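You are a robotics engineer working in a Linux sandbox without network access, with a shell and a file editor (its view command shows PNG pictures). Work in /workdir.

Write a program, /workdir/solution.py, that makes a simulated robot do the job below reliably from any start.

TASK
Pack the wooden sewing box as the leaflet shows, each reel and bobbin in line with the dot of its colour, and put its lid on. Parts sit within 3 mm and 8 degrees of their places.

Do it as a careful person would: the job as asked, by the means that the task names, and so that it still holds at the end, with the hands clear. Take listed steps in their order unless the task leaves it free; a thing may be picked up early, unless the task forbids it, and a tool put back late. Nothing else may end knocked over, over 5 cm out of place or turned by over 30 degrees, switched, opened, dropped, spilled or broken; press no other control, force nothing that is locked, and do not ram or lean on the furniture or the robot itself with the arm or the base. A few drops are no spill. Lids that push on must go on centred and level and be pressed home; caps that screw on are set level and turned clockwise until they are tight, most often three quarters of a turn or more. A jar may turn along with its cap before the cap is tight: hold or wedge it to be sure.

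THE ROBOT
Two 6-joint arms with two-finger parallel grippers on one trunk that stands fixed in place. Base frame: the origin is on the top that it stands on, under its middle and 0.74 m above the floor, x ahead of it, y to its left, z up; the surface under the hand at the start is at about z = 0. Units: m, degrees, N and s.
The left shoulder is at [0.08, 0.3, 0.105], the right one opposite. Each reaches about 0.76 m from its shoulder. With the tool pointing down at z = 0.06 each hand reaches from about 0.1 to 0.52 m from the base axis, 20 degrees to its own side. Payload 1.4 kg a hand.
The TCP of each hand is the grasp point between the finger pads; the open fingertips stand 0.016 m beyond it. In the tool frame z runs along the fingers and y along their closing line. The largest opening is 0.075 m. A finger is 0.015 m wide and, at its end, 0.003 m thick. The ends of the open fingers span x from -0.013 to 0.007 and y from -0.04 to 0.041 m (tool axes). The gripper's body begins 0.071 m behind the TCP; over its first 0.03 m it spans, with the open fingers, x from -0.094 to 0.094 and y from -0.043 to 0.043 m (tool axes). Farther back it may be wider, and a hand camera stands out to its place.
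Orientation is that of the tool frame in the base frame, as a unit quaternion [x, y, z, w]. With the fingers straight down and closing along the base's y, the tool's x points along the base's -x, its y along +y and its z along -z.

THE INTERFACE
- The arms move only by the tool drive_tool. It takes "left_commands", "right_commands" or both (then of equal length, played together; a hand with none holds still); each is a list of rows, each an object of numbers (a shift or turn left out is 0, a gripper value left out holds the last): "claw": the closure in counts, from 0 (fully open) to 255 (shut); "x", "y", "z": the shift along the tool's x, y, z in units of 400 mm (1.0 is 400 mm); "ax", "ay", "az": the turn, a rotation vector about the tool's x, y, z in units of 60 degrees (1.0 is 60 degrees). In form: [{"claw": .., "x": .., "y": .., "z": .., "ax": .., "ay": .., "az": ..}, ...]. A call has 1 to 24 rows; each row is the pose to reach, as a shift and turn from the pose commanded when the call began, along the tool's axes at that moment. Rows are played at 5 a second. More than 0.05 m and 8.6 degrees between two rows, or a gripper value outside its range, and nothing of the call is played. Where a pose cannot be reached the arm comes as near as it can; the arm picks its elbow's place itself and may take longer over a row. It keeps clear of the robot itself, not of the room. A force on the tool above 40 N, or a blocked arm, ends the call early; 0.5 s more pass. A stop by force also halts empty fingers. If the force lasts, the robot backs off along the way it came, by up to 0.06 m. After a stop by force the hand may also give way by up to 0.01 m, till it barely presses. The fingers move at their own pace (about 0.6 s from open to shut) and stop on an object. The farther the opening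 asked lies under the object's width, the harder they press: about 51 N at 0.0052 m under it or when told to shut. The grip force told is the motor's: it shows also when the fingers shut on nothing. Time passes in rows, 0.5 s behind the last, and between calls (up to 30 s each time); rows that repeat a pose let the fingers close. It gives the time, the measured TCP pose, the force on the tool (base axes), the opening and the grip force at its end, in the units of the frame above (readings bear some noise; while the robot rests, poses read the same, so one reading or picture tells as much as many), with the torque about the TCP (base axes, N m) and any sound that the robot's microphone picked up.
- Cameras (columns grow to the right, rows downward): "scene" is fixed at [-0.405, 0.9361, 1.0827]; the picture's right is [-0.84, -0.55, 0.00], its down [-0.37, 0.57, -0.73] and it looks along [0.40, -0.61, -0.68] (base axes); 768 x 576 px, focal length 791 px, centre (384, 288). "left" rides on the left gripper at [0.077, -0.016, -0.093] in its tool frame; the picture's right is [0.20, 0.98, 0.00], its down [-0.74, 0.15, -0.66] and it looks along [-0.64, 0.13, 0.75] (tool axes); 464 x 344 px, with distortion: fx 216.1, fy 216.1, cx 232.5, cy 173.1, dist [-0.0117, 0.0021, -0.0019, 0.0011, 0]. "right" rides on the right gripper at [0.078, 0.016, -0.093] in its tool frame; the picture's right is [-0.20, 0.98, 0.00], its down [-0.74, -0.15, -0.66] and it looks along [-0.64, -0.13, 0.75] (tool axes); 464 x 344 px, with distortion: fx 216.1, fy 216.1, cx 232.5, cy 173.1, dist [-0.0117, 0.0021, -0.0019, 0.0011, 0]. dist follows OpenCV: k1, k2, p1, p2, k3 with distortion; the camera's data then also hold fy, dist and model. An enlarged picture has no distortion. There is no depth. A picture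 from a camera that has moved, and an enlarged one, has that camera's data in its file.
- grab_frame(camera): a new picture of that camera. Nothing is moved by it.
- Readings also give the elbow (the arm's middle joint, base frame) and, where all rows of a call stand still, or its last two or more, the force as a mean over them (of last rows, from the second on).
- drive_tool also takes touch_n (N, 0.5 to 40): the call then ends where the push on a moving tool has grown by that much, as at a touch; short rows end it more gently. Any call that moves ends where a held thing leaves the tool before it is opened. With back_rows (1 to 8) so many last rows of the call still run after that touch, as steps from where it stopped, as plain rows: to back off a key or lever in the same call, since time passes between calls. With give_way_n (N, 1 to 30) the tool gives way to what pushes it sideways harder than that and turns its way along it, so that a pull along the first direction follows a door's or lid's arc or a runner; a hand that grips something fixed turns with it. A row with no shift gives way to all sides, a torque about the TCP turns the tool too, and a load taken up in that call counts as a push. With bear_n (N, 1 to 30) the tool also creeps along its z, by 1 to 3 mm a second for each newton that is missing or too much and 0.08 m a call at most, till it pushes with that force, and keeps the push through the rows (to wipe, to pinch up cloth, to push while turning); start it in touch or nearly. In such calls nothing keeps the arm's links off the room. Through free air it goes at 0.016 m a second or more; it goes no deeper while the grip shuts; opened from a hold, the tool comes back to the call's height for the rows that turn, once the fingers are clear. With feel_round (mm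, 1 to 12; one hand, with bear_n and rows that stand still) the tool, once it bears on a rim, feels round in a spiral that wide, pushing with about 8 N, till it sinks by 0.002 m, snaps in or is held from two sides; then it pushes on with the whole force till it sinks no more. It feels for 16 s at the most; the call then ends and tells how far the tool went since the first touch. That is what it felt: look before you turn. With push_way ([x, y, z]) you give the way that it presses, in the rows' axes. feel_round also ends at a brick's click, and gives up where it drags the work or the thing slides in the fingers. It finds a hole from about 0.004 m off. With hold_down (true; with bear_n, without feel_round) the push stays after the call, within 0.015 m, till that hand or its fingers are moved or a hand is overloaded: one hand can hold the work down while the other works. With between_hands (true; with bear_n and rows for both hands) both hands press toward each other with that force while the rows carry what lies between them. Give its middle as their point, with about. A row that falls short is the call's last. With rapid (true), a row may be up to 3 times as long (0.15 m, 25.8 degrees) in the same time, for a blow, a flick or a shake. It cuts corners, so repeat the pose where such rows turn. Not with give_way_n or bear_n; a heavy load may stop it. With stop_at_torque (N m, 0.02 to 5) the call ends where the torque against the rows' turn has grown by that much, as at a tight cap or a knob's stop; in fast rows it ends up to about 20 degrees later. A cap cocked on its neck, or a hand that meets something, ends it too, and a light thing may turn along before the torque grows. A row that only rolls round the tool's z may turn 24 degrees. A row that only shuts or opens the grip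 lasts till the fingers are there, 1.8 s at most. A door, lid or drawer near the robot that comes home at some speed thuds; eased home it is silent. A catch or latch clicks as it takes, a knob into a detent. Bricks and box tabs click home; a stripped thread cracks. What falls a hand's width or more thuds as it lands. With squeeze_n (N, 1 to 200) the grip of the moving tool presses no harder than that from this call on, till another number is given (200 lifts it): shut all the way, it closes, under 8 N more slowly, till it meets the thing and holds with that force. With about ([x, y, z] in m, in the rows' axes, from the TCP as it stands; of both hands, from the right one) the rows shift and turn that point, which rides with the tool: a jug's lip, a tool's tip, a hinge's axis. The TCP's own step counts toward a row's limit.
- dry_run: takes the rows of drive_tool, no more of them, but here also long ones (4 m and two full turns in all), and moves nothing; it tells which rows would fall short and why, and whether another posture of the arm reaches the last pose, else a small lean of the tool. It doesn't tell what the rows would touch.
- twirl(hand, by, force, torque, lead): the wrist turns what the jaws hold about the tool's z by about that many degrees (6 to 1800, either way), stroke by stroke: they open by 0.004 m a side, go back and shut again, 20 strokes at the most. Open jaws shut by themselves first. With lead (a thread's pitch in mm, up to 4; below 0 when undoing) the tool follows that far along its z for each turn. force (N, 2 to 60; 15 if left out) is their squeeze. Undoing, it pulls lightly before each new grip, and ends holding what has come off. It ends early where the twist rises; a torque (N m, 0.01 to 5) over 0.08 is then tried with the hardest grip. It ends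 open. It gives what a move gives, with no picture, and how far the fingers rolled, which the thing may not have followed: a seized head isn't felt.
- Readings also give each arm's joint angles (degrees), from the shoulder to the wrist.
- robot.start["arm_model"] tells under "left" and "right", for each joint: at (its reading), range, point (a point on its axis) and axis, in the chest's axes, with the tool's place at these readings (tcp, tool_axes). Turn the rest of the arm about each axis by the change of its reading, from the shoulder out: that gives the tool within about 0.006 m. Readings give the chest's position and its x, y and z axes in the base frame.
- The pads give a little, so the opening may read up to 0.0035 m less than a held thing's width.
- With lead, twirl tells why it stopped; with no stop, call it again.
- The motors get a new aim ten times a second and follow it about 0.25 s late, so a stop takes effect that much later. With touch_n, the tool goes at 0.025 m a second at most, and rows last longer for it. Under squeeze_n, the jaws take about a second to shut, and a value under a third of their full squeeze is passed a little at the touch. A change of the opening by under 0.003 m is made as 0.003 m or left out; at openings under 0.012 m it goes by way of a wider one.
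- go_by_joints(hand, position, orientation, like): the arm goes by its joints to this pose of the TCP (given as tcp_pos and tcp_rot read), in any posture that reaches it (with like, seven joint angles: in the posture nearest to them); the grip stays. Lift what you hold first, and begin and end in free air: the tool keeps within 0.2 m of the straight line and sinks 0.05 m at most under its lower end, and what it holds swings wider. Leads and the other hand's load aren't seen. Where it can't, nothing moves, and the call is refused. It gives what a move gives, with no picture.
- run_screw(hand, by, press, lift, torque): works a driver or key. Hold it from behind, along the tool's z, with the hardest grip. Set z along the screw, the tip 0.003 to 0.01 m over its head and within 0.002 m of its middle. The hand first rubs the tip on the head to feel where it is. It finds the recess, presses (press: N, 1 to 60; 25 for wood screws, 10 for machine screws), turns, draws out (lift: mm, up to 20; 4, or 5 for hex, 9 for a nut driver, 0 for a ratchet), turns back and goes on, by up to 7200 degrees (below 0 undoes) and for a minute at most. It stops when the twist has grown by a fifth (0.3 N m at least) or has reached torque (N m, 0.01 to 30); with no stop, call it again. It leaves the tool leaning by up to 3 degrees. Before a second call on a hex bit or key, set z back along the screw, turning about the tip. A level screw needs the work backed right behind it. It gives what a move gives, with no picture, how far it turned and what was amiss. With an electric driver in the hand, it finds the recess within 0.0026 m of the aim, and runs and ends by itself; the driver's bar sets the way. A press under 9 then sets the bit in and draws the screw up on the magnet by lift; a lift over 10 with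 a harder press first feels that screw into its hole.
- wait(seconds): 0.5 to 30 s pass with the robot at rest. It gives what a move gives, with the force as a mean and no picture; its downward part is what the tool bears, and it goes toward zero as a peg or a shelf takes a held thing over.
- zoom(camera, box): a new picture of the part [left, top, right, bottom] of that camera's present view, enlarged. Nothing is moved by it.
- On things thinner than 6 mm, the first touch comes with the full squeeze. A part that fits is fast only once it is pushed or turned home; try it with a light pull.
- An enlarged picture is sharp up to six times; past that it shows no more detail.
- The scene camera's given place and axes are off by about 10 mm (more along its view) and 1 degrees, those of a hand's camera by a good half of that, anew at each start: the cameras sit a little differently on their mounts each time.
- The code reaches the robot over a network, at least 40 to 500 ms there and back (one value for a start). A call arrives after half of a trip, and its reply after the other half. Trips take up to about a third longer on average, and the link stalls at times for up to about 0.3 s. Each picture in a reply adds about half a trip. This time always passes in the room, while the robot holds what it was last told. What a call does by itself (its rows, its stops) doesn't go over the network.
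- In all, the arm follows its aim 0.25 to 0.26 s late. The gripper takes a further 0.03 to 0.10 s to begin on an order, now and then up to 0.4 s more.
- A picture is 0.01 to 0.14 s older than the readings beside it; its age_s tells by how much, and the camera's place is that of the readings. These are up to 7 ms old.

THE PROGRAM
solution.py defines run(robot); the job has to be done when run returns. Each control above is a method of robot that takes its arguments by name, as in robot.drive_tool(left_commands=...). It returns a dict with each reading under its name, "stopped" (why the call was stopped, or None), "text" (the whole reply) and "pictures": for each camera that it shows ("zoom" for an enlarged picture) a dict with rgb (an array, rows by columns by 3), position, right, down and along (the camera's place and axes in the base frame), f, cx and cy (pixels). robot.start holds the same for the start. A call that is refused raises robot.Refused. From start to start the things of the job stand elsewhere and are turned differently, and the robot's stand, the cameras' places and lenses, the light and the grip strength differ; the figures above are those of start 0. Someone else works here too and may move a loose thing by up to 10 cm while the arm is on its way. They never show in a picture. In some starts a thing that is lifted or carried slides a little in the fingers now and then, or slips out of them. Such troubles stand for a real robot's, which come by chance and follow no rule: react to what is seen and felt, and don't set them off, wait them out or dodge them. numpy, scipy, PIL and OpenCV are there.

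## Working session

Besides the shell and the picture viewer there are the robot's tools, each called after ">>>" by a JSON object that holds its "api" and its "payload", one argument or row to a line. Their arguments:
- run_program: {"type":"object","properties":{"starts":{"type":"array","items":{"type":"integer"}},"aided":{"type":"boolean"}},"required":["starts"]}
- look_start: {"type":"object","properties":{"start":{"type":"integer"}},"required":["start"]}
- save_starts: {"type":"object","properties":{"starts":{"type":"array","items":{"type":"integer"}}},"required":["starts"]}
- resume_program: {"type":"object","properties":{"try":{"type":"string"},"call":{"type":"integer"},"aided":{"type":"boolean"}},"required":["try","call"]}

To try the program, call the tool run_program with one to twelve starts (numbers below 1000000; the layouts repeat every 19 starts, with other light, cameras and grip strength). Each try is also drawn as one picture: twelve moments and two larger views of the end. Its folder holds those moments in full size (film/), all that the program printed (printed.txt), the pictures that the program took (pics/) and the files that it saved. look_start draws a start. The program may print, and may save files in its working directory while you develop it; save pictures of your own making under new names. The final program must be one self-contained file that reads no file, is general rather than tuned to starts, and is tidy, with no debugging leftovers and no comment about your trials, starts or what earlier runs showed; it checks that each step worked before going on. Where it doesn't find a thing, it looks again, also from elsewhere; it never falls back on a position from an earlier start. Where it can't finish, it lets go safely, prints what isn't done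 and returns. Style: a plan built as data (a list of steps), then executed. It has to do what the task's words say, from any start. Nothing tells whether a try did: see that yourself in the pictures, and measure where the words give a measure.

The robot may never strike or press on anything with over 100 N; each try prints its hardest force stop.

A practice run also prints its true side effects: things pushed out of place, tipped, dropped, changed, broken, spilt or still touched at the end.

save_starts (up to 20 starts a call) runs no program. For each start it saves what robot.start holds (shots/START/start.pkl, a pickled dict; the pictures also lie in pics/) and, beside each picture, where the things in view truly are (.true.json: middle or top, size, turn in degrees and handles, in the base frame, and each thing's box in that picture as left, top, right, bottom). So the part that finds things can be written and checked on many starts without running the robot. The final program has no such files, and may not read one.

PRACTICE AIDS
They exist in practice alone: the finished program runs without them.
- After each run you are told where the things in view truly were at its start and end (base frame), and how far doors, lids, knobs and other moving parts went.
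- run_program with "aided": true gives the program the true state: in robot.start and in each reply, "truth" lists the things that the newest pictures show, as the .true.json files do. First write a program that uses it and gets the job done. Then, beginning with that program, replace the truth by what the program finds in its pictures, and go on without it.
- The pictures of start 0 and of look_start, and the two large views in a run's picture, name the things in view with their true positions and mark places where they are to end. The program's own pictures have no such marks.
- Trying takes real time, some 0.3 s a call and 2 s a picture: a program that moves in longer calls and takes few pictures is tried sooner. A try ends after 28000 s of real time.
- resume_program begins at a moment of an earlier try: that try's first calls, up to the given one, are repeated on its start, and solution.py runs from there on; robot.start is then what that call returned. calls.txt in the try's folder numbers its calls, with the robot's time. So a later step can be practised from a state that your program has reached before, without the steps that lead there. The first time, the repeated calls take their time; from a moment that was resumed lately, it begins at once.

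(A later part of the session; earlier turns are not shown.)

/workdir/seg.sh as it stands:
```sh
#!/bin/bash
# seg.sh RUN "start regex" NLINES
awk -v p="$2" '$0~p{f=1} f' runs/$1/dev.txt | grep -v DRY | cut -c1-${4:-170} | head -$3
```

```bash
cd /workdir && cat mod/job.py && ./seg.sh 041_start3011 "^black bobbin 494" 30 220
```

```text
from skills import *

# ---------------------------------------------------------------- the job

TRIES = 12


class Job(Packer):
    """Carries out the steps of the plan. due holds the parts that belong in the box by now, step by step."""

    def __init__(self, robot):
        super().__init__(robot)
        self.due = []

    def effort(self, part):
        return 30 if part.lost else min(self.router(part, self.goal(part)).take(part.T).cost, 60)

    def pack(self, *names):
        """Packs some parts, the handiest first, after any earlier one that has come off its seat."""
        if names and (parts := [self.parts[name] for name in names]) not in self.due:
            self.due.append(parts)
        while loose := next(filter(None, ([part for part in step if not part.packed] for step in self.due)), None):
            if self.held:
                part = self.held
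            else:
                part = loose[0] if len(loose) == 1 else min(loose, key=lambda p: self.effort(p) + 10 * max(p.tries - 2, 0))
            part.tries += 1
            dev(part.name, self.robot.n, round(self.robot.t), clock())
            if part.tries > TRIES:
                raise Hopeless(f'the {part.name} could not be packed')
            if not self.held:
                if part.lost:
                    self.hunt(part)
                try:
                    self.take(part, self.goal(part))
                except NoGrip:
                    self.take(self.blocker(part), None)
            self.put(self.goal(self.held) if self.held in loose else None)
            keep(self, f'state{self.robot.n}')  # dev

    def blocker(self, part):
        """The neighbour without which a part could be gripped; if none can be moved, they are looked for afresh."""
        for other in self.neighbours(part, 0.1):
            if np.isfinite(self.router(part, self.goal(part), other).take(part.T).cost):
                dev('  blocker', other.name)
                if np.isfinite(self.router(other, None).take(other.T).cost):
                    return other
                other.lost = True
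                self.hunt(other)
        part.lost = True
        raise Trouble(f'no grip fits the {part.name}')

    def check_box(self):
        """Looks over everything in the box from two sides, and packs again what is not on its seat."""
        self.pack()
        votes = {part: [] for step in self.due for part in step}
        for side in (0.5, -0.5):
            for view in self.glimpse(self.belief.place('box')[:3, 3] + (0, 0, 0.03), side, 0.17):
                for part in votes:
                    votes[part].append(self.verdict(part, view.name)[0])
        for part in votes:
            if -1 in votes[part] or 1 not in votes[part]:
                self.inspect(part)

    def check_lid(self):
        """Makes sure, with the hands away, that the lid is square on the box."""
        self.pack()
        lid = self.parts['lid']
        self.unblock(grid(around(lid.body.centre, 0.14)))
        self.things()
        view = self.close_up('scene', lid.body)
        sighting, _ = self.sight(view, lid, spread((1, 1, 0.3), (0.2, 0.2, 0.4)), spread((12, 12, 2), (1, 1, 4)))
        dev(' lid', (apply(sighting.T, LID.centre) - lid.body.centre) / MM, untwist(sighting.T @ inv(lid.T), lid.body.centre)[3:] / DEG)
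        dump(self, view, lid, lid.T, 'shut')  # dev
        aside = np.cross(apply(sighting.T, LID.corners) - lid.body.corners, unit(lid.body.corners - view.eye))
        if sighting.score > 0.55 and length(aside).max() > 8 * MM:
            lid.packed, lid.T = False, sighting.T
            raise Trouble('the lid is not square on the box')

    def recover(self):
        """After a mishap: lifts the hand clear, letting go of a load that is stuck or gone, and looks for the box."""
        for arm in self.arms.values():
            arm.sag = np.zeros(6)
        if self.held:
            arm = self.arms[self.holder]
            arm.grip(None)
            if arm.opening > max(self.width - 5 * MM, 2 * MM):
                with contextlib.suppress(Caught):
                    self.withdraw()
            if self.perch or arm.opening < max(self.width - 5 * MM, 2 * MM):
                self.things()
                arm.grip(opening_for(self.width, LET_GO))
                self.held.lost, self.held = True, None
        self.withdraw()
        if self.surveyed and not self.covered():
            self.refind_box()

    def rest(self):
        """Sets down what is still held, and takes the hands clear."""
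        if self.held:
            self.put(None)
        self.withdraw()
        self.park(*SIDE)

    def carry_out(self, step):
        """Does a step, recovering from mishaps on the way; tells whether it got done."""
        for attempt in range(step.attempts):
            try:
                if attempt:
                    self.recover()
                step.action(self, *step.parts)
                return True
            except Trouble as trouble:
                print(f'{step.title}: {trouble}')
                dev('TROUBLE', trouble, self.robot.n)
                if isinstance(trouble, Hopeless):
                    break
        return False


class Hopeless(Trouble):
    """Trying again has not helped."""


@dataclasses.dataclass
class Step:
    title: str
    action: callable
    parts: tuple = ()
    attempts: int = 20


PLAN = [
    Step('get ready', Job.wake, attempts=3),
    Step('find the box', Job.find_box, attempts=3),
    Step('find the parts', Job.find_parts, attempts=3),
    Step('put the reels on their pegs', Job.pack, tuple(f'{thread} reel' for thread in THREADS)),
    Step('put the bobbins on their pins', Job.pack, tuple(f'{thread} bobbin' for thread in THREADS)),
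    Step('put the tape measure in its ring', Job.pack, ('tape measure',)),
    Step('put in the pincushion, the thimble and the chalk', Job.pack, ('pincushion', 'thimble', 'chalk')),
    Step('put in the needle tube', Job.pack, ('needle tube',)),
    Step('slide the divider in', Job.pack, ('divider',)),
    Step('check the packed box', Job.check_box),
    Step('put the lid on', Job.pack, ('lid',)),
    Step('check the lid', Job.check_lid),
]
FINISH = Step('take the hands clear', Job.rest, attempts=3)


def run(robot):
    robot = Counted(robot)  # dev
    job, left = Job(robot), list(PLAN)
    left = resume(job, left)  # dev
    while left and job.carry_out(left[0]):
        left.pop(0)
        if job.surveyed: keep(job, f'state{robot.n}')  # dev
    if not job.carry_out(FINISH):
        left.append(FINISH)
    print('Not done: ' + '; '.join(step.title for step in left) if left else 'The sewing box is packed and its lid is on.')
    dev('END', [step.title for step in left], robot.n, robot.t, clock())
black bobbin 494 852 1124
TROUBLE no grip fits the black bobbin 494
  landmark 0.86
black bobbin 497 859 1130
  hunt black bobbin [405.9 183.5  18.7] 0.58
  closer 0.94/0.25 seen 0.96
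  hunt black bobbin [441.4 174.5  18.8] 0.58
  closer 0.87/0.15 seen 0.91
  hunt black bobbin [448.8 219.5  14.4] 0.63
  hunt black bobbin [445.  184.1  23. ] 0.62
  closer 0.95/0.42 seen 0.99
  found black bobbin [446.9 183.9  20.9] [-0.8 -0.   0.6]
TROUBLE no grip fits the black bobbin 517
  landmark 0.86
black bobbin 520 910 1213
  hunt black bobbin [449.2 223.1  14.4] 0.58
  closer 0.85/0.09 seen 0.75
  hunt black bobbin [443.6 183.1  14.1] 0.55
  closer 0.98/0.03 seen 0.81
  hunt black bobbin [441.8 184.1  18.8] 0.62
  closer 0.93/0.27 seen 1.00
  hunt black bobbin [448.7 218.7  14.3] 0.60
  closer 0.95/0.15 seen 0.96
  hunt black bobbin [450.6 221.3  14. ] 0.61
  closer 0.75/0.33 seen 0.69
  hunt black bobbin [444.7 182.6  14.1] 0.58
  closer 0.94/0.41 seen 0.99
  found black bobbin [447.2 183.8  20.5] [-0.8 -0.   0.6]
TROUBLE no grip fits the black bobbin 551
  landmark 0.86
```

```bash
cd /workdir && cat mod/search.py
```

```text
from world import *

# ---------------------------------------------------------------- finding things

SURE, LIKELY, FARTHEST = 0.66, 0.55, 0.66
LEVEL, ASKEW = spread((0, 0, 0.5), (0.5, 0.5, 0)), spread((2, 2, 2), (10, 10, 10))
HOLDERS = {DIVIDER: shift(0.122, 0, 0.006) @ turn(Z, 90 * DEG), CHALK: shift(0.01, 0.093, 0.006) @ turn(Z, 90 * DEG)}
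TOPS = {BOARD: 6 * MM, LID: 12 * MM}
PARTS_AREA = (0.01, 0.57), (-0.38, 0.13)


def upright(x, y, z, T):
    """A level pose with the heading of T."""
    return shift(x, y, z) @ turn(Z, np.arctan2(T[Y, X], T[X, X]))


class Finder(World):
    """Finds the box, the board, the leaflet and the parts, wherever they are."""

    def best_rectangle(self, view, shape, base, area, *but):
        """The pose of a box, board or lid that stands at some height in an area, and the share of its edges that the view shows."""
        others, found = self.scenery(view, *but), [(None, 0.0)]
        taken = [self.belief.place(name)[:3, 3] for name in self.landmarks if name not in but and base < 0.03]
        for T in shift(z=base) @ np.array(rectangles(view, shape.hi[:2], base + TOPS.get(shape, RIM * MM), area, 9)):
            if any(length(T[:3, 3] - middle) < 0.16 for middle in taken):
                continue
            for twin in (T, T @ turn(Z, np.pi))[:1 + (shape is not LID)]:
                for cov in (spread((7, 7, 4), (0.6, 0.6, 2)) + (view.name in SIDE) * spread(7, 2.5), spread(4, 0.7)):
                    fit = Fit(view, [Body(shape, twin)], others, twin[:3, 3], cov)
                    twin = fit.motion @ twin
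                    if fit.score < 0.25:
                        break
                score = fit.score * min(fit.count / 150, 1)
                if shape is LID:
                    score = (score + Fit(view, [Body(KNOB, twin)], [Body(PANEL, twin)], twin[:3, 3], spread(1, 0.3)).score) / 2
                found.append((twin, score))
            if max(score for _, score in found) > 0.64:
                break
        return max(found, key=lambda f: f[1])

    def prospects(self, middle, reach, *but):
        """Views of the place round a point: from the scene camera, and then from the hands."""
        yield self.overview(around(middle, reach), *but)
        for side in (0, 0.9, -0.9):
            yield from self.glimpse(np.r_[middle[:2], 0.02], side, 0.22, *but)

    def find_rectangle(self, shape, base, middle, *but):
        for reach, least in ((0.25, 0.56), (0.33, 0.45)):
            for view in self.prospects(middle, reach, *but):
                T, score = self.best_rectangle(view, shape, base, around(middle, reach), *but)
                dev('  rectangle', view.name, f'{score:.2f}', T is not None and T[:3, 3] / MM)
                if score > least:
                    return T, view
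        raise Trouble('the box, its lid or the board is not to be seen')

    def find_landmark(self, name, shape, middle):
        T, view = self.find_rectangle(shape, 0, middle, name)
        self.landmarks[name] = shape
        doubt = np.diag(self.belief.doubt(view, lambda x: T, T[:3, 3])[1])[:2].max()
        self.belief.put(name, upright(*T[:2, 3], 0, T), spread((8, 8, 0), (0, 0, 1.5)) * (1 + doubt / (5 * MM) ** 2))
        self.align(view)
        return view

    def find_lid(self, middle):
        """The lid lies level: on the box, on its board or on the table."""
        lid, covered = self.parts['lid'], self.covered()
        base = lid.T[Z, 3] if covered else 6 * MM
        T, view = self.find_rectangle(LID, base, middle, lid)
        ray, base = T[:3, 3] - view.eye, self.ground(T[:3, 3], lid) if self.surveyed and not covered else base
        lid.T, lid.lost = upright(*view.eye + ray * (base - view.eye[Z]) / ray[Z], T), False

    def find_leaflet(self):
        """The leaflet stands behind the board and the box, leaning back."""
        board, fits = self.belief.place('board'), []
        guesses = board @ shift(0.165, np.arange(0.2, 0.41, 0.05), 0.002) @ turn(Y, -58 * DEG)
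        for view in self.prospects(board[:3, 3] + (0.22, 0.3, 0), 0.22):
            fits += [(Fit(view, [Body(LEAFLET, T)], self.scenery(view), T[:3, 3], spread((8, 18, 0.5), (0.1, 1, 2))), T) for T in guesses]
            fit, T = max(fits, key=lambda f: f[0].score)
            if fit.score > 0.5:
                break
        dev('leaflet', f'{fit.score:.2f}', (inv(board) @ fit.motion @ T)[:3, 3] / MM)
        self.props['leaflet'] = Body(LEAFLET, fit.motion @ T)

    def read_dots(self, view):
        points = apply(self.belief.place('box'), np.array([(x, DOT_ROW, SHELF) for x in COLUMNS]) * MM)
        uv, clear = view.project(points), cast(view.eye, unit(points - view.eye), self.scenery(view))[0] > length(points - view.eye) - 2 * MM
        colours, expected = sample(view.rgb, uv), RGB[[PAINTS.index(t) for t in THREADS]]
        self.dots += (clear & view.shows(uv))[:, None] * length(colours[:, None] - expected)

    def ground(self, point, part):
        """The height of the table, board, floor, shelf or lid that a part would rest on at a point."""
        tops = [0.0]
        for body in (*self.fixtures(), *(b for b in self.things(part) if b.shape is LID)):
            blocks, p = body.shape.blocks, apply(inv(body.T), point)[:2]
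            wide = (np.ptp(blocks[:, :2], axis=2) > 0.04) & (blocks[:, :2, 0] < p) & (p < blocks[:, :2, 1])
            tops += list(blocks[wide.all(1), Z, 1] + body.T[Z, 3])
        return max(tops)

    def resting(self, part, view, seed, pitch, yaw):
        """A part, so turned, that rests where a view sees the point seed."""
        shape, ray = part.kind.shape, seed - view.eye
        R = turn(Z, yaw) @ turn(Y, pitch) @ shift(*-shape.centre)
        for _ in range(2):
            seed = view.eye + ray * (self.ground(seed, part) - apply(R, part.kind.outline)[:, Z].min() - view.eye[Z]) / ray[Z]
        return Body(shape, shift(*seed) @ R)

    def postures(self, part, view, seed):
        """Likely poses of a part at a seed, each with the freedom that goes with it: standing, lying, leaning or upside down."""
        kind, others, has_top = part.kind, self.scenery(view, part), len(part.kind.flips) == 1
        for pitches, yaws, freedom in (((0,), range(0, 1 if kind.round else 180, 20), LEVEL), ((90,), range(0, 360 if has_top else 180, 36), LEVEL),
                                       ((20, 45), range(0, 360, 72), ASKEW), ((148, 180), range(0, 360 * has_top, 72), ASKEW)):
            cov = freedom + spread((4, 4, 0), (0, 0, 15))
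            patches = [Patch(view, self.resting(part, view, seed, p * DEG, yaw * DEG), others, kind.colour) for p in pitches for yaw in yaws]
            T, match = max((patch.search(cov, 3) for patch in patches if patch.seen > 0.15), key=lambda t: t[1], default=(None, 0))
            if match > 0.25:
                sighting = Sighting(view, Body(kind.shape, T), others, kind.colour, cov * 0.5)
                if sighting.quality > 0.42:
                    yield sighting.T, freedom

    def confirm(self, part, T, freedom, views):
        """A part's pose as all views that show it there have it, and how well they agree with it."""
        shape, cov, votes = part.kind.shape, freedom + spread((3, 3, 0), (0, 0, 4)), []
        for view in views:
            body, others = Body(shape, T), self.scenery(view, part)
            if view.shows(view.project(body.corners)).any() and Patch(view, body, others, part.kind.colour).seen > 0.3:
                sighting = Sighting(view, body, others, part.kind.colour, cov)
                votes.append(((sighting.match + sighting.score) / 2, sighting.seen * min(view.pixels_per_metre(body.centre) * MM, 1.5)))
                if votes[-1][0] > LIKELY:
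                    T, cov = sighting.T, sighting.cov + spread((1.5, 1.5, 0), (0, 0, 1)) + 0.1 * freedom
                elif len(votes) > 1 and max(votes)[0] < LIKELY:
                    break
        quality, weight = np.array([(0.3, 0.2), *votes]).T
        doubt = buried(apply(T, part.kind.outline), [*self.fixtures(), *self.things(part)]) + 0.05 * (freedom is ASKEW)
        return T, quality @ weight / weight.sum() - doubt

    def candidates(self, part, views, area):
        shape, wooden = part.kind.shape, [self.landmark(name) for name in self.landmarks]
        if shape in HOLDERS:
            yield self.belief.place('board') @ HOLDERS[shape], LEVEL
        for view in views:
            known = [*self.things(part), self.props['leaflet'], STAND, POSTS, *(fingers(view.tool, view.opening) if view.name in SIDE else [])]
            for colour in (part.kind.colour, 'beech')[:1 + (shape is CUSHION)]:
                for seed in blobs(view, colour, min(shape.hi[X], 0.02), shape.centre[Z] + 5 * MM, area, known, wooden, 3):
                    if seed[X] < FARTHEST:
                        yield from self.postures(part, view, seed)

    def find(self, part, views, area, least, witnesses=(), mirages=()):
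        """Looks for a part in some views, but not at the mirages; other views may bear out what they show."""
        best = None, least
        for T, freedom in self.candidates(part, views, area):
            if all(length(apply(T, part.kind.shape.centre) - mirage) > 0.015 for mirage in mirages):
                best = max(best, self.confirm(part, T, freedom, [*views, *witnesses]), key=lambda b: b[1])
            if best[1] > SURE:
                break
        if best[0] is not None:
            part.T, part.lost = best[0], False
            part.quality = best[1]  # dev
        return best[0] is not None

    def glance(self, hand, point, side=0.0, distance=0.18, *but):
        """A view of a point from a hand's camera, if that hand gets there."""
        if (self.held and hand == self.holder) or not self.visit(hand, point, side, distance):
            return []
        view = self.picture(hand)
        self.align(view, *but)
        return [view]

    def glimpse(self, point, side=0.0, distance=0.16, *but):
        """A view of a point from the hand that is nearer to it, or else from the other."""
        first, second = sorted(SIDE, key=lambda hand: length(self.arms[hand].tool[:3, 3] - point) + length(SHOULDER[hand] - point))
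        return self.glance(first, point, side, distance, *but) or self.glance(second, point, side, distance, *but)

    def looks(self, point):
        """Views of the place round a point and then of the whole table, each with the area to search in it."""
        if point is not None:
            yield [self.overview(around(point, 0.14))], around(point, 0.14)
            for side in (0, 0.9, -0.9):
                yield self.glimpse(point * (1, 1, 0), side, 0.2), around(point, 0.16)
        for x, y in itertools.product((0.13, 0.43), (-0.25, 0.05, 0.35)):
            yield [self.overview(around((x, y), 0.17))], around((x, y), 0.17)
        for y, x in itertools.product((-0.15, 0, -0.3, 0.15, 0.35), (0.45, 0.3, 0.13)):
            yield self.glimpse(np.array([x, y, 0]), 0, 0.2), around((x, y), 0.14)

    def borne_out(self, part, views, side):
        """Whether a closer look from so far to the side shows a part's edges where some views have it; failing that look, they must be clear."""
        closer, area = self.glimpse(part.body.centre, side, 0.13), around(part.body.centre, 0.025)
        zooms = [self.picture(view.name, part.body.centre + grid(around((0, 0), 0.04), 2, 0), 3) for view in closer]
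        dev('  hunt', part.name, part.body.centre / MM, f'{part.quality:.2f}')
        if not self.find(part, zooms + closer + views, area, LIKELY - 0.03):
            return False
        for view in zooms:
            sighting = Sighting(view, part.body, self.scenery(view, part), part.kind.colour, spread(2, 2))
            dev(f'  closer {sighting.match:.2f}/{sighting.score:.2f} seen {sighting.seen:.2f}')
            if sighting.seen > 0.3:
                return sighting.score > 0.36
        return self.find(part, views, area, LIKELY + 0.05)

    def hunt(self, part, views=()):
        """Looks for a part that was not seen or is no longer where it was, beginning with some views at hand."""
        last, seen, sides = part.T, [], itertools.cycle((0.5, -0.5, 0))
        if part.kind.shape is LID:
            self.find_lid(last[:3, 3])
        looks = itertools.chain([([*views], PARTS_AREA)], self.looks(None if last is None else part.body.centre))
        while part.lost and (look := next(looks, None)):
            mirages = []
            while part.lost and len(mirages) < 2 and self.find(part, *look, LIKELY - 0.07, seen[-3:], mirages):
                mirages.append(part.body.centre)
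                if not self.borne_out(part, look[0], next(sides)):
                    part.T, part.lost = last, True
            seen += look[0]
        if part.lost:
            raise Trouble(f'the {part.name} is not to be seen')
        dev('  found', part.name, part.body.centre / MM, part.T[Z, :3])
        part.vouched = last is not None and length(part.body.centre - apply(last, part.kind.shape.centre)) < 6 * MM

    def review(self, view, part):
        """Follows up the loose neighbours of a part that a view does not show where they were."""
        for other in self.neighbours(part, 0.16):
            patch = Patch(view, other.body, self.scenery(view, other), other.kind.colour)
            if patch.seen > 0.6 and (match := patch.search(spread((2.5, 2.5, 1), 2), 2)[1]) < 0.3:
                before = other.body.centre  # dev
                self.find(other, [view], around(other.body.centre, 0.13), LIKELY + 0.05)
                dev('  review', other.name, f'{match:.2f}', (other.body.centre - before) / MM)

    def neighbours(self, part, reach):
        """The loose parts near a part, the nearest first."""
        loose = [other for other in self.parts.values() if other.T is not None and not other.packed and other.kind.shape is not LID]
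        apart = {other: length(apply(other.T, other.kind.outline) - part.body.centre).min() for other in loose if other is not part}
        return sorted((other for other in apart if apart[other] < reach), key=apart.get)

    def refind_box(self):
        """Finds the box again, if it is no longer where it was."""
        middle = self.belief.place('box')[:3, 3]
        self.belief.loosen('box', spread((1, 1, 0), (0, 0, 0.3)))
        self.unblock(grid(around(middle, 0.14)))
        score = self.align(self.picture('scene', grid(around(middle, 0.17)))).get('box', 0)
        dev('  landmark', f'{score:.2f}')
        if score < 0.6:
            with contextlib.suppress(Trouble):
                self.find_landmark('box', self.landmarks['box'], middle)
                dev('  REFOUND', (self.belief.place('box')[:3, 3] - middle) / MM)

    # ------------------------------------------------------------ the first look round

    def wake(self):
        """Lifts the hands out of the way, and finds how the cameras sit."""
        for arm in self.arms.values():
            if arm.tool[Z, 3] < 0.16:
                arm.follow([arm.q - np.array([0, 20, 0, 0, 0, 0]) * DEG])
        self.park(*SIDE)
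        for hand in SIDE:
            if not any(self.calibrate_hand(hand) for _ in range(2)):
                raise Trouble(f'the {hand} camera does not show its fingers')
        if not self.calibrate_scene():
            self.unblock(apply(STAND.T, STAND.shape.points[::10]))
            self.calibrate_scene()

    def find_box(self):
        """Finds the box, its lid, the board and the leaflet, and reads the dots."""
        views = [self.find_landmark('box', box_shape(), BOX_SIDE)]
        self.find_landmark('board', BOARD, BOARD_SIDE)
        self.wall = min(self.wall, self.belief.place('board')[Y, 3] - 0.3)
        self.find_leaflet()
        for side in (0, -0.8):
            views += self.glance('left', self.belief.place('box')[:3, 3], side)
        self.find_lid(LID_SIDE)
        self.props['lid board'] = Body(LID_BOARD, shift(z=-6 * MM) @ self.parts['lid'].T)
        for view in views:
            self.read_dots(view)
        if (self.dots.argmin(1) != linear_sum_assignment(self.dots)[1]).sum() > 1:
            raise Trouble('the dots are hard to tell apart')
        self.landmarks['box'] = box_shape(self.threads())
        dev('dots', self.threads(), self.dots.argmin(1))

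    def find_parts(self):
        """Finds the parts; one that stays hidden is searched for when its turn comes."""
        views = [self.overview(area) for area in PART_AREAS]
        for hand, x, y, side in (('left', 0, 0.08, 0), ('right', -0.1, 0, 0), ('right', 0.05, 0, 0.6), ('right', 0.03, -0.08, -0.4)):
            views += self.glance(hand, self.belief.place('board')[:3, 3] + (x, y, 0), side)
        for part in self.parts.values():
            if part.T is None:
                part.lost = not self.find(part, views, PARTS_AREA, SURE)
                dev('  seen', part.name, part.lost or f'{part.quality:.2f}')
        for part in self.parts.values():
            if part.lost:
                dev('unseen', part.name)
                with contextlib.suppress(Trouble):
                    self.hunt(part, views)
        self.surveyed = True
```

```bash
cd /workdir && grep -n "black bobbin" runs/041_start3011/dev.txt | head -20; head -50 runs/041_start3011/dev.txt | cut -c1-200; ls runs/041_start3011 | head -80 | tr '\n' ' '
```

```text
23:  seen black bobbin True
26:unseen black bobbin
27:  hunt black bobbin [260.5 329.4  14.6] 0.56
28:  hunt black bobbin [268.8 239.6  14.4] 0.48
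30:  hunt black bobbin [444.6 184.5  20.2] 0.62
32:  found black bobbin [445.2 184.2  19.6] [-0.7  0.1  0.6]
188:black bobbin 494 852 1124
189:TROUBLE no grip fits the black bobbin 494
191:black bobbin 497 859 1130
192:  hunt black bobbin [405.9 183.5  18.7] 0.58
194:  hunt black bobbin [441.4 174.5  18.8] 0.58
196:  hunt black bobbin [448.8 219.5  14.4] 0.63
197:  hunt black bobbin [445.  184.1  23. ] 0.62
199:  found black bobbin [446.9 183.9  20.9] [-0.8 -0.   0.6]
200:TROUBLE no grip fits the black bobbin 517
202:black bobbin 520 910 1213
203:  hunt black bobbin [449.2 223.1  14.4] 0.58
205:  hunt black bobbin [443.6 183.1  14.1] 0.55
207:  hunt black bobbin [441.8 184.1  18.8] 0.62
209:  hunt black bobbin [448.7 218.7  14.3] 0.60
calibrate left 0.93 [ 0.7  2.7  8.3 -0.5 -0.8 -0.9]
calibrate right 0.97 [ 2.5 -1.9 -6.6  0.6 -0.5  0.6]
calibrate scene 0.84 [ 0.4  3.2 -2.1  0.1 -1.   0.7]
  rectangle scene 0.93 [339.3 249.    0.4]
  rectangle scene 0.61 [365.8 -62.4  -1. ]
leaflet 0.73 [163.7 316.9   2.1]
  rectangle scene 0.33 [304.1 563.5   4.9]
  rectangle left 0.86 [305.1 562.2   6.6]
dots ('white', 'black', 'red', 'blue', 'yellow') [0 1 2 3 4]
  seen tape measure 0.81
  seen pincushion 0.70
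  seen needle tube 0.77
  seen divider 0.72
  seen yellow reel 0.82
  seen blue reel 0.82
  seen red reel 0.75
  seen black reel 0.76
  seen white reel 0.70
  seen chalk 0.84
  seen yellow bobbin 0.71
  seen blue bobbin 0.87
  seen red bobbin 0.88
  seen black bobbin True
  seen white bobbin 0.74
  seen thimble True
unseen black bobbin
  hunt black bobbin [260.5 329.4  14.6] 0.56
  hunt black bobbin [268.8 239.6  14.4] 0.48
  closer 1.00/0.18 seen 1.00
  hunt black bobbin [444.6 184.5  20.2] 0.62
  closer 0.93/0.44 seen 0.98
  found black bobbin [445.2 184.2  19.6] [-0.7  0.1  0.6]
unseen thimble
red reel 144 247 372
    0.95/0.71 0.95/0.71 seen 0.97 study [ 0.2 -0.8  0.4] tilt 0.9 TRUE [-1.7  0.2  0.1] t0
  take left cost 0.5 room 18.2 above -0.1
  down [ 1.1  1.8 -0.1] [ 0.   0.1 -0.3  0.1  0.   0.1]
  grip 28.9 30.0 [0.2 0.2 1.5]
    0.83/0.68 0.82/0.71 seen 1.00 load [-0.2  0.1 -1.1] [ 0.3 -0.2 -0.1] TRUE [-0.8  0.6 -1.6] t0
  put cost 0.3 room 8.1 True [314.7 301.8   8.6]
    box 0.79    0.92/0.74 0.92/0.74 seen 1.00 load [ 0.1 -0.  -0.2] [-0.1 -0.1  0. ] TRUE [-0.4 -0.1 -1.2] t1
    box 0.77    0.91/0.71 0.91/0.70 seen 1.00 load [ 0.2 -0.  -0.3] [-0.2 -0.1  0. ] TRUE [ 0.5 -0.4 -1.3] t0
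  hover [0. 0. 0.] [-0.5 -0.1  0.1] 2.0
  in 21.1 lag 0.5 [-0.4  1.1  0. ] 21.6 [-1.1  1.   0. ]
  in 12.1 lag -0.2 [-0.1  0.5 -0.1] 11.9 [ 1.1 -0.6  0.4]
  in 3.1 lag -0.0 [ 0.2  0.2 -0.1] 3.1 [1.4 0.3 1.1]
  in -2.0 lag 2.6 [0.2 0.8 0.1] 0.6 [ 1.3 -0.5  4.7]
    0.92/0.84 0.94/0.84 seen 0.90 seat red reel [0.7 0.1 0.3] tilt 0.8 TRUE [ 1.  -0.  -0.6] t0
blue reel 178 308 438
    0.86/0.73 0.86/0.73 seen 1.00 study [-0.8 -0.5  1.2] tilt 0.5 TRUE [-0.6 -0.6 -1.2] t0
calls.txt d0151_study_red_reel.pkl d0157_load_red_reel.pkl d0164_load_red_reel.pkl d0167_load_red_reel.pkl d0178_seat_red_reel.pkl d0183_study_blue_reel.pkl d0190_load_blue_reel.pkl d0195_load_blue_reel.pkl d0198_load_blue_reel.pkl d0209_seat_blue_reel.pkl d0214_study_black_reel.pkl d0220_load_black_reel.pkl d0225_load_black_reel.pkl d0228_load_black_reel.pkl d0238_seat_black_reel.pkl d0243_study_yellow_reel.pkl d0250_load_yellow_reel.pkl d0254_load_yellow_reel.pkl d0264_study_yellow_reel.pkl d0270_load_yellow_reel.pkl d0275_load_yellow_reel.pkl d0278_load_yellow_reel.pkl d0289_seat_yellow_reel.pkl d0297_study_white_reel.pkl d0303_load_white_reel.pkl d0309_load_white_reel.pkl d0322_study_white_reel.pkl d0328_load_white_reel.pkl d0335_load_white_reel.pkl d0338_load_white_reel.pkl d0349_seat_white_reel.pkl d0356_study_red_bobbin.pkl d0362_load_red_bobbin.pkl d0369_load_red_bobbin.pkl d0376_load_red_bobbin.pkl d0379_load_red_bobbin.pkl d0390_seat_red_bobbin.pkl d0398_study_white_bobbin.pkl d0405_load_white_bobbin.pkl d0413_load_white_bobbin.pkl d0416_load_white_bobbin.pkl d0427_seat_white_bobbin.pkl d0435_study_yellow_bobbin.pkl d0440_load_yellow_bobbin.pkl d0447_load_yellow_bobbin.pkl d0450_load_yellow_bobbin.pkl d0461_seat_yellow_bobbin.pkl d0468_study_blue_bobbin.pkl d0473_load_blue_bobbin.pkl d0480_load_blue_bobbin.pkl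 d0483_load_blue_bobbin.pkl d0494_seat_blue_bobbin.pkl dev.txt film film.png log.pkl pics printed.txt solution.py start.pkl state144.pkl state178.pkl state209.pkl state238.pkl state259.pkl state289.pkl state314.pkl state349.pkl state390.pkl state427.pkl state461.pkl state494.pkl 
```

View /workdir/runs/041_start3011/film.png

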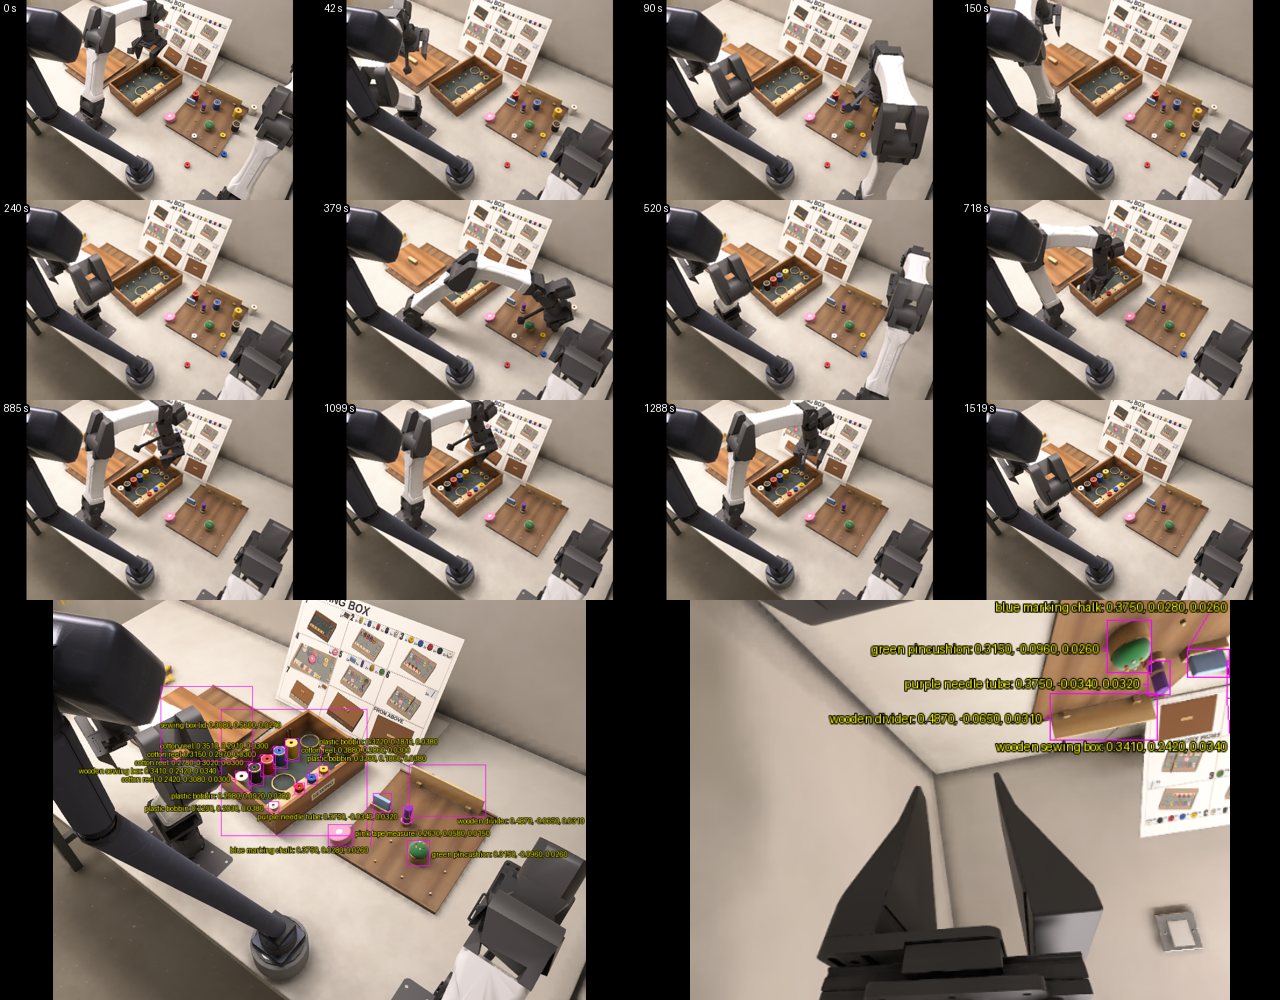

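```bash
cd /workdir && sed -n '/^class Patch/,$p' mod/vision.py
```

```text
class Patch:
    """Points on a body, with the paints that they should show, and points round it that should not show its colour.
    seen is the share of the body that nothing hides."""

    def __init__(self, view, body, others, colour):
        n, reach = 27, 1.3 * body.shape.radius * view.pixels_per_metre(body.centre)
        uv = view.project(body.centre) + np.dstack(np.meshgrid(*[np.linspace(-reach, reach, n)] * 2)).reshape(-1, 2)
        rays, far = view.rays(uv), length(body.centre - view.eye)
        depth, who, paint, _ = cast(view.eye, rays, [body])
        behind, _, backdrop, _ = cast(view.eye, rays, others)
        on, shown = who == 0, view.shows(uv, 1)
        near = cv2.dilate(on.reshape(n, n).astype(np.uint8), cv2.getStructuringElement(cv2.MORPH_ELLIPSE, (5, 5))).ravel() > 0
        inside = on & shown & (depth < behind + 4 * MM)
        alike = np.isin(backdrop, [PAINTS.index(p) for p in (colour, *ALIKE.get(colour, ()))])
        around = near & ~on & shown & (behind > far - body.shape.radius) & ~alike
        self.view, self.body, self.seen = view, body, inside.sum() / max(on.sum(), 1)
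        points, telling = view.eye + rays * np.where(on, depth, far)[:, None], np.where(alike & (paint == PAINTS.index(colour)), 0.03, 1.0)
        groups = [(PAINTS[p], inside & (paint == p)) for p in np.unique(paint[inside]) if PAINTS[p] in LOOKS]
        weights = np.array([np.sqrt(telling[group].sum()) * (1.6 if name == 'bore' else 1) for name, group in groups])
        self.groups = [(name, points[group], w / max(weights.sum(), 6)) for (name, group), w in zip(groups, weights)]
        if around.any():
            self.groups.append((colour, points[around], -0.8 * around.sum() / (near & ~on).sum()))

    def score(self, twists, stage=None):
        M, total = twist(twists, self.body.centre), np.zeros(len(twists))
        for paint, P, weight in self.groups:
            total += weight * sample(self.view.likeness(paint), self.view.project(apply(M, P[::1 + len(P) // 60]))).mean(1)
        return total

    def search(self, cov, stages=4):
        d = best_twist(self.score, cov, [cov * 0.16 * 0.38 ** k for k in range(stages - 1)], 60 * stages, 25 * stages)
        return twist(d, self.body.centre) @ self.body.T, self.score(d[None])[0]


class Sighting:
    """Where a view shows a body near a guessed pose: by its edges and, if they are in doubt, by its colours first."""

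    def __init__(self, view, body, others, colour, cov):
        self.quality, T = -1.0, body.T
        for attempt in range(3):
            start = Body(body.shape, Patch(view, body, others, colour).search(cov)[0] if attempt == 1 else T)
            fit = Fit(view, [start], others, start.centre, cov * (1, 0.5, 0.25)[attempt])
            found = Body(body.shape, fit.motion @ start.T)
            patch = Patch(view, found, others, colour)
            match = patch.score(np.zeros((1, 6)))[0]
            quality = (match + fit.score) / 2 * min(1, 0.4 + 1.2 * patch.seen)
            if attempt == 0 or fit.score + 0.3 * match > self.score + 0.3 * self.match + 0.02:
                self.T = T = found.T
                self.cov, self.score, self.match, self.seen, self.quality = fit.cov, fit.score, match, patch.seen, quality
            if self.score > 0.8:
                break


def blobs(view, colour, radius, height, area, known, wooden, most):
    """Places where a patch of a colour, about so wide and so high, is not explained by the known bodies.
    Off the wooden bodies, white only tells by its shadows and its bore."""
    image = view.likeness(colour).copy()
    if colour == 'white':
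        fine, value = max(0.8, 0.8 * MM * view.pixels_per_metre(np.r_[np.mean(area, 1), 0])), np.log(view.hsv[2] + 0.1)
        detail = np.abs(cv2.GaussianBlur(value, (0, 0), fine) - cv2.GaussianBlur(value, (0, 0), 2.5 * fine))
        image = np.where(view.covered(wooden, -2), image, np.clip(detail / 0.04 - 0.2, 0, 1) * ~view.covered([*wooden, *known], 3 * fine))
    image[view.covered(known, 1)] = 0
    step = 1.5 * MM
    image, shown, points = view.rectified(image, area, height, step)
    image = cv2.GaussianBlur(image * shown, (0, 0), 0.6 * radius / step) - cv2.GaussianBlur(image * shown, (0, 0), 1.6 * radius / step)
    peaks = (image > 0.08) & shown & (image >= cv2.dilate(image, np.ones((int(1.5 * radius / step) * 2 + 1,) * 2)))
    return points[peaks][np.argsort(-image[peaks])[:most]]


def rectangles(view, half, height, area, most):
    """The likeliest poses of a wooden rectangle with these half sides that lies level at this height."""
    step = 2.5 * MM
    blur = max(0.5, 0.4 * step * view.pixels_per_metre(np.r_[np.mean(area, 1), 0]))
    image, shown, points = view.rectified(cv2.GaussianBlur(np.dstack([view.rgb, view.likeness('lid')]), (0, 0), blur), area, height, step)
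    wood = cv2.dilate(image[..., 3], np.ones((3, 3))) * cv2.erode(shown.astype(np.uint8), np.ones((3, 3)))
    gradient = np.stack([cv2.Sobel(np.log(image[..., :3] + 20), -1, *order) / 8 for order in ((0, 1), (1, 0))], -1)
    gradient = np.take_along_axis(gradient, length(gradient).argmax(2)[..., None, None], 2)[:, :, 0]
    gradient = (gradient * (wood / (length(gradient) + 0.04))[..., None]).astype(np.float32)
    n, middle, found = int(np.hypot(*shown.shape)), np.array(shown.shape) / 2, []
    a, b = np.round(np.array(half) / step).astype(int)
    for yaw in np.arange(0, 180, 2.5) * DEG:
        R = turn(Z, yaw)[:2, :2]
        back = np.c_[R, middle - R @ (n / 2, n / 2)]
        along, across = np.moveaxis(np.abs(cv2.warpAffine(gradient, back[::-1][:, [1, 0, 2]], (n, n), flags=cv2.WARP_INVERSE_MAP | cv2.INTER_LINEAR)
                                           @ R.astype(np.float32)), 2, 0)
        ends, sides = cv2.blur(np.maximum(along - 2 * across, 0), (2 * b + 1, 2)), cv2.blur(np.maximum(across - 2 * along, 0), (2, 2 * a + 1))
        total = sum(np.roll(np.sqrt(np.abs(line) + 0.02), k * s, axis) for line, k, axis in ((ends, a, 0), (sides, b, 1)) for s in (-1, 1))
        for _ in range(3):
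            i, j = np.unravel_index(total.argmax(), total.shape)
            found.append((total[i, j], points[0, 0, :2] + back @ (i - 0.5, j - 0.5, 1) * step, yaw))
            total[max(i - 6, 0):i + 7, max(j - 6, 0):j + 7] = 0
    kept = []
    for _, place, yaw in sorted(found, key=lambda f: -f[0]):
        if all(length(place - p) > 0.015 or abs(np.sin(yaw - w)) > 0.12 for p, w in kept):
            kept.append((place, yaw))
    return [shift(*place) @ turn(Z, yaw) for place, yaw in kept[:most]]
```

```bash
cd /workdir && for r in runs/03[5-9]_* runs/04*; do grep -B1 "  found" $r/dev.txt | grep -v '^--' | paste - - | grep closer | sed "s|^|$(basename $r) |" ; done | cut -c1-130 | awk '{$2="";print}' | sort -t/ -k2 | head -90
```

```text
036_start2027  0.03/0.00 seen 0.00 found white bobbin [525.9 -43.8 9.8] [-1. 0. 0.]
035_start1039  0.33/0.19 seen 0.29 found white bobbin [460.5 -59.7 10.5] [-0.8 0.4 0.5]
041_start3011  0.84/0.36 seen 0.47 found black bobbin [452.8 225. 14.3] [-0. -0. 1.]
041_start3011  0.90/0.36 seen 1.00 found black bobbin [442.9 181.3 18.7] [-1. -0. 0.]
041_start3011  0.73/0.37 seen 0.98 found black bobbin [445.7 184.9 20.8] [-0.8 -0.3 0.6]
040_start2026  0.81/0.39 seen 1.00 found pincushion [ 154.4 -107.6 20.2] [-0.2 -0.1 -1. ]
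041_start3011  0.88/0.40 seen 0.98 found black bobbin [447.2 187.9 20.9] [-0.8 -0. 0.6]
041_start3011  0.96/0.41 seen 0.98 found black bobbin [446.1 184.2 20. ] [-0.7 0.1 0.7]
041_start3011  0.94/0.41 seen 0.99 found black bobbin [447.2 183.8 20.5] [-0.8 -0. 0.6]
041_start3011  0.93/0.42 seen 0.98 found black bobbin [446.4 183.9 20.2] [-0.8 0. 0.6]
041_start3011  0.95/0.42 seen 0.99 found black bobbin [446.9 183.9 20.9] [-0.8 -0. 0.6]
041_start3011  0.93/0.43 seen 0.96 found black bobbin [448.6 187.4 20.2] [-0.8 -0.1 0.6]
041_start3011  0.93/0.44 seen 0.98 found black bobbin [445.2 184.2 19.6] [-0.7 0.1 0.6]
039_start2018  0.75/0.51 seen 0.77 found white bobbin [738.8 -17.7 0.3] [-0.3 -0.5 0.8]
041_start3011  0.92/0.51 seen 1.00 found black bobbin [443.4 182. 18.6] [-1. 0. -0.]
041_start3011  0.94/0.55 seen 1.00 found black bobbin [443.6 180.6 18.4] [-1. -0. -0.]
041_start3006  0.56/0.56 seen 1.00 found white reel [435.4 -94.2 28.9] [0. 0. 1.]
041_start3006  0.90/0.64 seen 1.00 found white reel [447.5 -18.3 29.1] [0. 0. 1.]
036_start2029  0.69/0.65 seen 1.00 found white reel [386.8 -62. 28.2] [-0. 0. 1.]
036_start2019  0.72/0.66 seen 1.00 found white reel [436.7 -91.4 28.9] [0. 0. 1.]
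041_start3002  0.92/0.70 seen 1.00 found white reel [ 511.8 -298.5 21.6] [ 0. -0. 1.]
039_start2025  0.95/0.70 seen 1.00 found yellow reel [436.9 -59.8 27.3] [0. 0. 1.]
039_start2024  0.62/0.71 seen 0.42 found thimble [ 520.4 -105.2 10.6] [0. 0. 1.]
041_start3008  0.91/0.72 seen 1.00 found thimble [329.3 -56.5 17.1] [0. 0. 1.]
039_start2028  0.67/0.73 seen 1.00 found black bobbin [ 319.5 -190.2 10.5] [-0.2 0.4 0.9]
036_start2017  0.95/0.73 seen 1.00 found red bobbin [ 118.4 -171.2 6. ] [ 0. -0. 1.]
039_start2026  0.67/0.75 seen 1.00 found black bobbin [329.8 -39.2 6.4] [-0.4 0.2 0.9]
039_start2021  0.93/0.76 seen 1.00 found yellow reel [ 416.7 -282.5 28.4] [ 0. -0. 1.]
041_start3001  0.86/0.77 seen 1.00 found red reel [450.4 -53.9 28.1] [0. 0. 1.]
039_start2023  0.86/0.79 seen 1.00 found blue reel [ 359.7 -107.9 27.8] [0. 0. 1.]
041_start3004  0.79/0.79 seen 1.00 found white bobbin [ 281.9 -189.8 10.2] [-0.4 0.1 0.9]
041_start3009  0.93/0.81 seen 1.00 found blue bobbin [ 79.8 -160.7 6.5] [-0. 0. 1.]
039_start2026  0.88/0.83 seen 1.00 found needle tube [ 520.5 -241.3 25.8] [-0. -0. 1.]
041_start3007  0.96/0.83 seen 1.00 found white reel [173.2 -16.5 20. ] [-1. -0.2 -0. ]
039_start2018  0.78/0.86 seen 0.94 found divider [486.7 -64.7 30.4] [-0. 0. 1.]
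041_start3007  0.88/0.86 seen 1.00 found blue reel [ 336.1 -248.7 27.5] [0. 0. 1.]
039_start2026  0.29/0.86 seen 1.00 found white bobbin [264. -94.9 12.8] [0. 0. 1.]
039_start2024  0.84/0.87 seen 0.87 found chalk [377.1 27.5 25.4] [-0. -0. 1.]
041_start3006  0.85/0.88 seen 1.00 found thimble [ 508.1 -207.2 8.3] [-1. -0. -0.]
036_start2027  0.95/0.88 seen 1.00 found white bobbin [ 43.5 -164. 5.1] [0. 0. 1.]
035_start1039  0.97/0.88 seen 1.00 found white bobbin [ 43.6 -163.4 6.2] [-0. 0. 1.]
039_start2024  0.95/0.88 seen 1.00 found white bobbin [ 91.5 -167.3 6.1] [ 0. -0. 1.]
039_start2025  0.87/0.89 seen 0.56 found black bobbin [518.2 -78.7 5.7] [ 0. -0. 1.]
041_start3001  0.81/0.89 seen 0.86 found divider [ 489.6 -164.4 29.6] [ 0. -0. 1.]
041_start3004  0.96/0.89 seen 1.00 found white bobbin [ 207.6 -228.4 6. ] [0. 0. 1.]
041_start3006  0.47/0.89 seen 1.00 found white bobbin [257.5 -13.2 12.8] [0. 0. 1.]
041_start3001  0.94/0.90 seen 1.00 found blue bobbin [ 41.4 -90.9 6. ] [-0. 0. 1.]
039_start2024  0.84/0.91 seen 0.84 found chalk [377.3 27.7 25.3] [-0. -0. 1.]
039_start2018  0.85/0.91 seen 1.00 found thimble [ 504.1 -207.4 9.1] [-1. -0. -0.]
039_start2024  0.84/0.92 seen 0.86 found chalk [377. 27.7 25.3] [-0. -0. 1.]
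039_start2022  0.88/0.92 seen 1.00 found black bobbin [ 427.3 -136.8 11.4] [0. 0. 1.]
041_start3002  0.92/0.92 seen 1.00 found blue bobbin [ 44.8 -153. 6. ] [-0. 0. 1.]
039_start2028  0.82/0.93 seen 0.75 found needle tube [517.7 -91.3 25.4] [-0. -0. 1.]
039_start2024  0.85/0.93 seen 0.87 found chalk [377.4 27.7 25.3] [-0. -0. 1.]
039_start2022  0.77/0.93 seen 1.00 found thimble [494.1 80.7 8.9] [-1. -0. 0.]
039_start2022  0.77/0.93 seen 1.00 found thimble [494.3 80.6 8.3] [-1. -0. -0.]
041_start3002  0.78/0.94 seen 0.78 found divider [ 487.8 -164.2 29.9] [-0. -0. 1.]
039_start2014  0.98/0.94 seen 1.00 found needle tube [ 370.6 -194.9 14. ] [-1. -0. 0.]
039_start2018  0.68/0.94 seen 1.00 found white bobbin [257.6 -12.7 12.7] [0. 0. 1.]
041_start3001  0.98/0.97 seen 1.00 found white bobbin [ 216.8 -366.3 5.7] [ 0. -0. 1.]
```

```bash
cd /workdir && sed -n '/^class Part/,/^class World/p' mod/world.py; sed -n '/^KINDS/,/^$/p' mod/world.py; grep -n "Kind(" mod/*.py; cat ed.py
```

```text
class Part:
    """seat is its place in the box (mm, degrees), catch how high above that it can be caught, and play how far off,
    along and across, it still goes in; tight is the least force that presses it home. T is where it was last seen;
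    it is lost when it was missed there since, and vouched for when a search has then found it in that very place."""
    name: str
    kind: Kind
    seat: tuple
    catch: float
    play: tuple
    tight: float = 0
    T: np.ndarray = None
    packed: bool = False
    lost: bool = False
    vouched: bool = False
    tries: int = 0
    stops: int = 0

    @property
    def body(self):
        return Body(self.kind.shape, self.T)


def make_parts():
    """The parts, those first that are the easiest to tell from the rest."""
    flat = [(22, 0, 0, 8, 0), (28, 0, 0, 8, 0.25), (33, 0, 0, 8, 1.25), (22, 90, 0, 40, 1), (28, 90, 0, 40, 1.25), (22, 90, 3.5, 40, 2), (28, 90, 3.5, 40, 2.25)]
    along = [(height, 0, offset, 5, abs(offset) / 25 + height / 30 - 1) for height in (30, 38) for offset in (0, -25, 25, -50, 50, -68, 68)]
    return [Part('lid', Kind(LID, 'lid', heights(18, 24), 2, 1, 0), (0, 0, RIM - 6, 0), 6, (3.5, 3.5), 19),
            Part('tape measure', Kind(TAPE, 'pink', heights(48, 14.5, 12.8), drop=1.5), (-34, -2, FLOOR, 0), 5.7, (1.6, 1.6)),
            Part('pincushion', Kind(CUSHION, 'green', heights(40, 17, 20, 23), flips=1, drop=4), (100, 52, FLOOR, 0), 7.6, (0.9, 0.9)),
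            Part('needle tube', Kind(TUBE, 'purple', heights(16, 34, 43), lean=6, drop=5), (100, -26, FLOOR, 0), 15.6, (0.9, 0.9)),
            Part('divider', Kind(DIVIDER, 'beech', along, 2, 2, 0), (64, 0, FLOOR, 90), 46.1, (6, 0.7)),
            *(Part(f'{t} reel', Kind(reel_shape(t), t, heights(30, 26, 33), drop=5), (0, 50, FLOOR, 0), 26.1, (1.5, 1.5)) for t in THREADS[::-1]),
            Part('chalk', Kind(CHALK, 'chalk', flat, 2, 4, 6, 4), (100, -62, FLOOR, 0), 13.4, (3, 0.6)),
            *(Part(f'{t} bobbin', Kind(bobbin_shape(t), t, heights(20, 7.4, 8.6, 9.8)), (0, -56, SHELF, 0), 9.2, (1.3, 1.3), 12)
              for t in THREADS[::-1]),
            Part('thimble', Kind(THIMBLE, 'brass', [*heights(18, 8, 11), (16.3, 0, 0, 17, 2)], flips=1, drop=3), (100, 6, 26.6, 0), 12, (2, 2))]


BOX_SIDE, BOARD_SIDE, LID_SIDE = np.array([(0.34, 0.17), (0.34, -0.13), (0.34, 0.47)])
PART_AREAS = (((0.27, 0.57), (-0.38, 0.13)), ((0.01, 0.32), (-0.38, 0.13)))
UNEXPLORED = Body(Shape([(100, 520, -400, 700, 0, 70, 'table'), (520, 760, -400, 700, 0, 250, 'paper')], pitch=100), np.eye(4))
OVER_PLATES = Body(Shape([(22, 98, 197 * s, 403 * s, 0, 62, 'plate') for s in (-1, 1)], pitch=100), np.eye(4))
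ASIDE = {hand: np.array([(base, *bend, 0, 0) for base in bases for bend in ((-60, 120, 80), (-35, 125, 70), (0, 80, 80))]) * DEG
         for hand, bases in (('left', (75, 0, 40, 110, 140, -35)), ('right', (0, 30, 60)))}
LOOKOUTS = np.array([(base, *bend, yaw, roll) for base in (0, 15, 35, 55, 75) for bend in ((-60, 120, 80), (-35, 118, 70), (-10, 100, 50))
                     for yaw in (-40, -20, 0, 20, 40) for roll in range(-105, 106, 15)]) * DEG


def grid(area, n=7, height=0.02):
    return np.array([(x, y, height) for x in np.linspace(*area[0], n) for y in np.linspace(*area[1], n)])


def around(point, reach):
    return (point[X] - reach, point[X] + reach), (point[Y] - reach, point[Y] + reach)


class World:
mod/world.py:33:    return [Part('lid', Kind(LID, 'lid', heights(18, 24), 2, 1, 0), (0, 0, RIM - 6, 0), 6, (3.5, 3.5), 19),
mod/world.py:34:            Part('tape measure', Kind(TAPE, 'pink', heights(48, 14.5, 12.8), drop=1.5), (-34, -2, FLOOR, 0), 5.7, (1.6, 1.6)),
mod/world.py:35:            Part('pincushion', Kind(CUSHION, 'green', heights(40, 17, 20, 23), flips=1, drop=4), (100, 52, FLOOR, 0), 7.6, (0.9, 0.9)),
mod/world.py:36:            Part('needle tube', Kind(TUBE, 'purple', heights(16, 34, 43), lean=6, drop=5), (100, -26, FLOOR, 0), 15.6, (0.9, 0.9)),
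mod/world.py:37:            Part('divider', Kind(DIVIDER, 'beech', along, 2, 2, 0), (64, 0, FLOOR, 90), 46.1, (6, 0.7)),
mod/world.py:38:            *(Part(f'{t} reel', Kind(reel_shape(t), t, heights(30, 26, 33), drop=5), (0, 50, FLOOR, 0), 26.1, (1.5, 1.5)) for t in THREADS[::-1]),
mod/world.py:39:            Part('chalk', Kind(CHALK, 'chalk', flat, 2, 4, 6, 4), (100, -62, FLOOR, 0), 13.4, (3, 0.6)),
mod/world.py:40:            *(Part(f'{t} bobbin', Kind(bobbin_shape(t), t, heights(20, 7.4, 8.6, 9.8)), (0, -56, SHELF, 0), 9.2, (1.3, 1.3), 12)
mod/world.py:42:            Part('thimble', Kind(THIMBLE, 'brass', [*heights(18, 8, 11), (16.3, 0, 0, 17, 2)], flips=1, drop=3), (100, 6, 26.6, 0), 12, (2, 2))]
def sub(f,*pairs):
    s=open(f'/workdir/mod/{f}.py').read()
    for a,b in zip(pairs[::2],pairs[1::2]):
        assert s.count(a)==1,(f,a,s.count(a))
        s=s.replace(a,b)
    open(f'/workdir/mod/{f}.py','w').write(s)
def swap(f,start,end,text):
    s=open(f'/workdir/mod/{f}.py').read();assert s.count(start)==1,(start,s.count(start));a=s.index(start);b=s.index(end,a+1) if end else len(s)
    open(f'/workdir/mod/{f}.py','w').write(s[:a]+text+s[b:])
```

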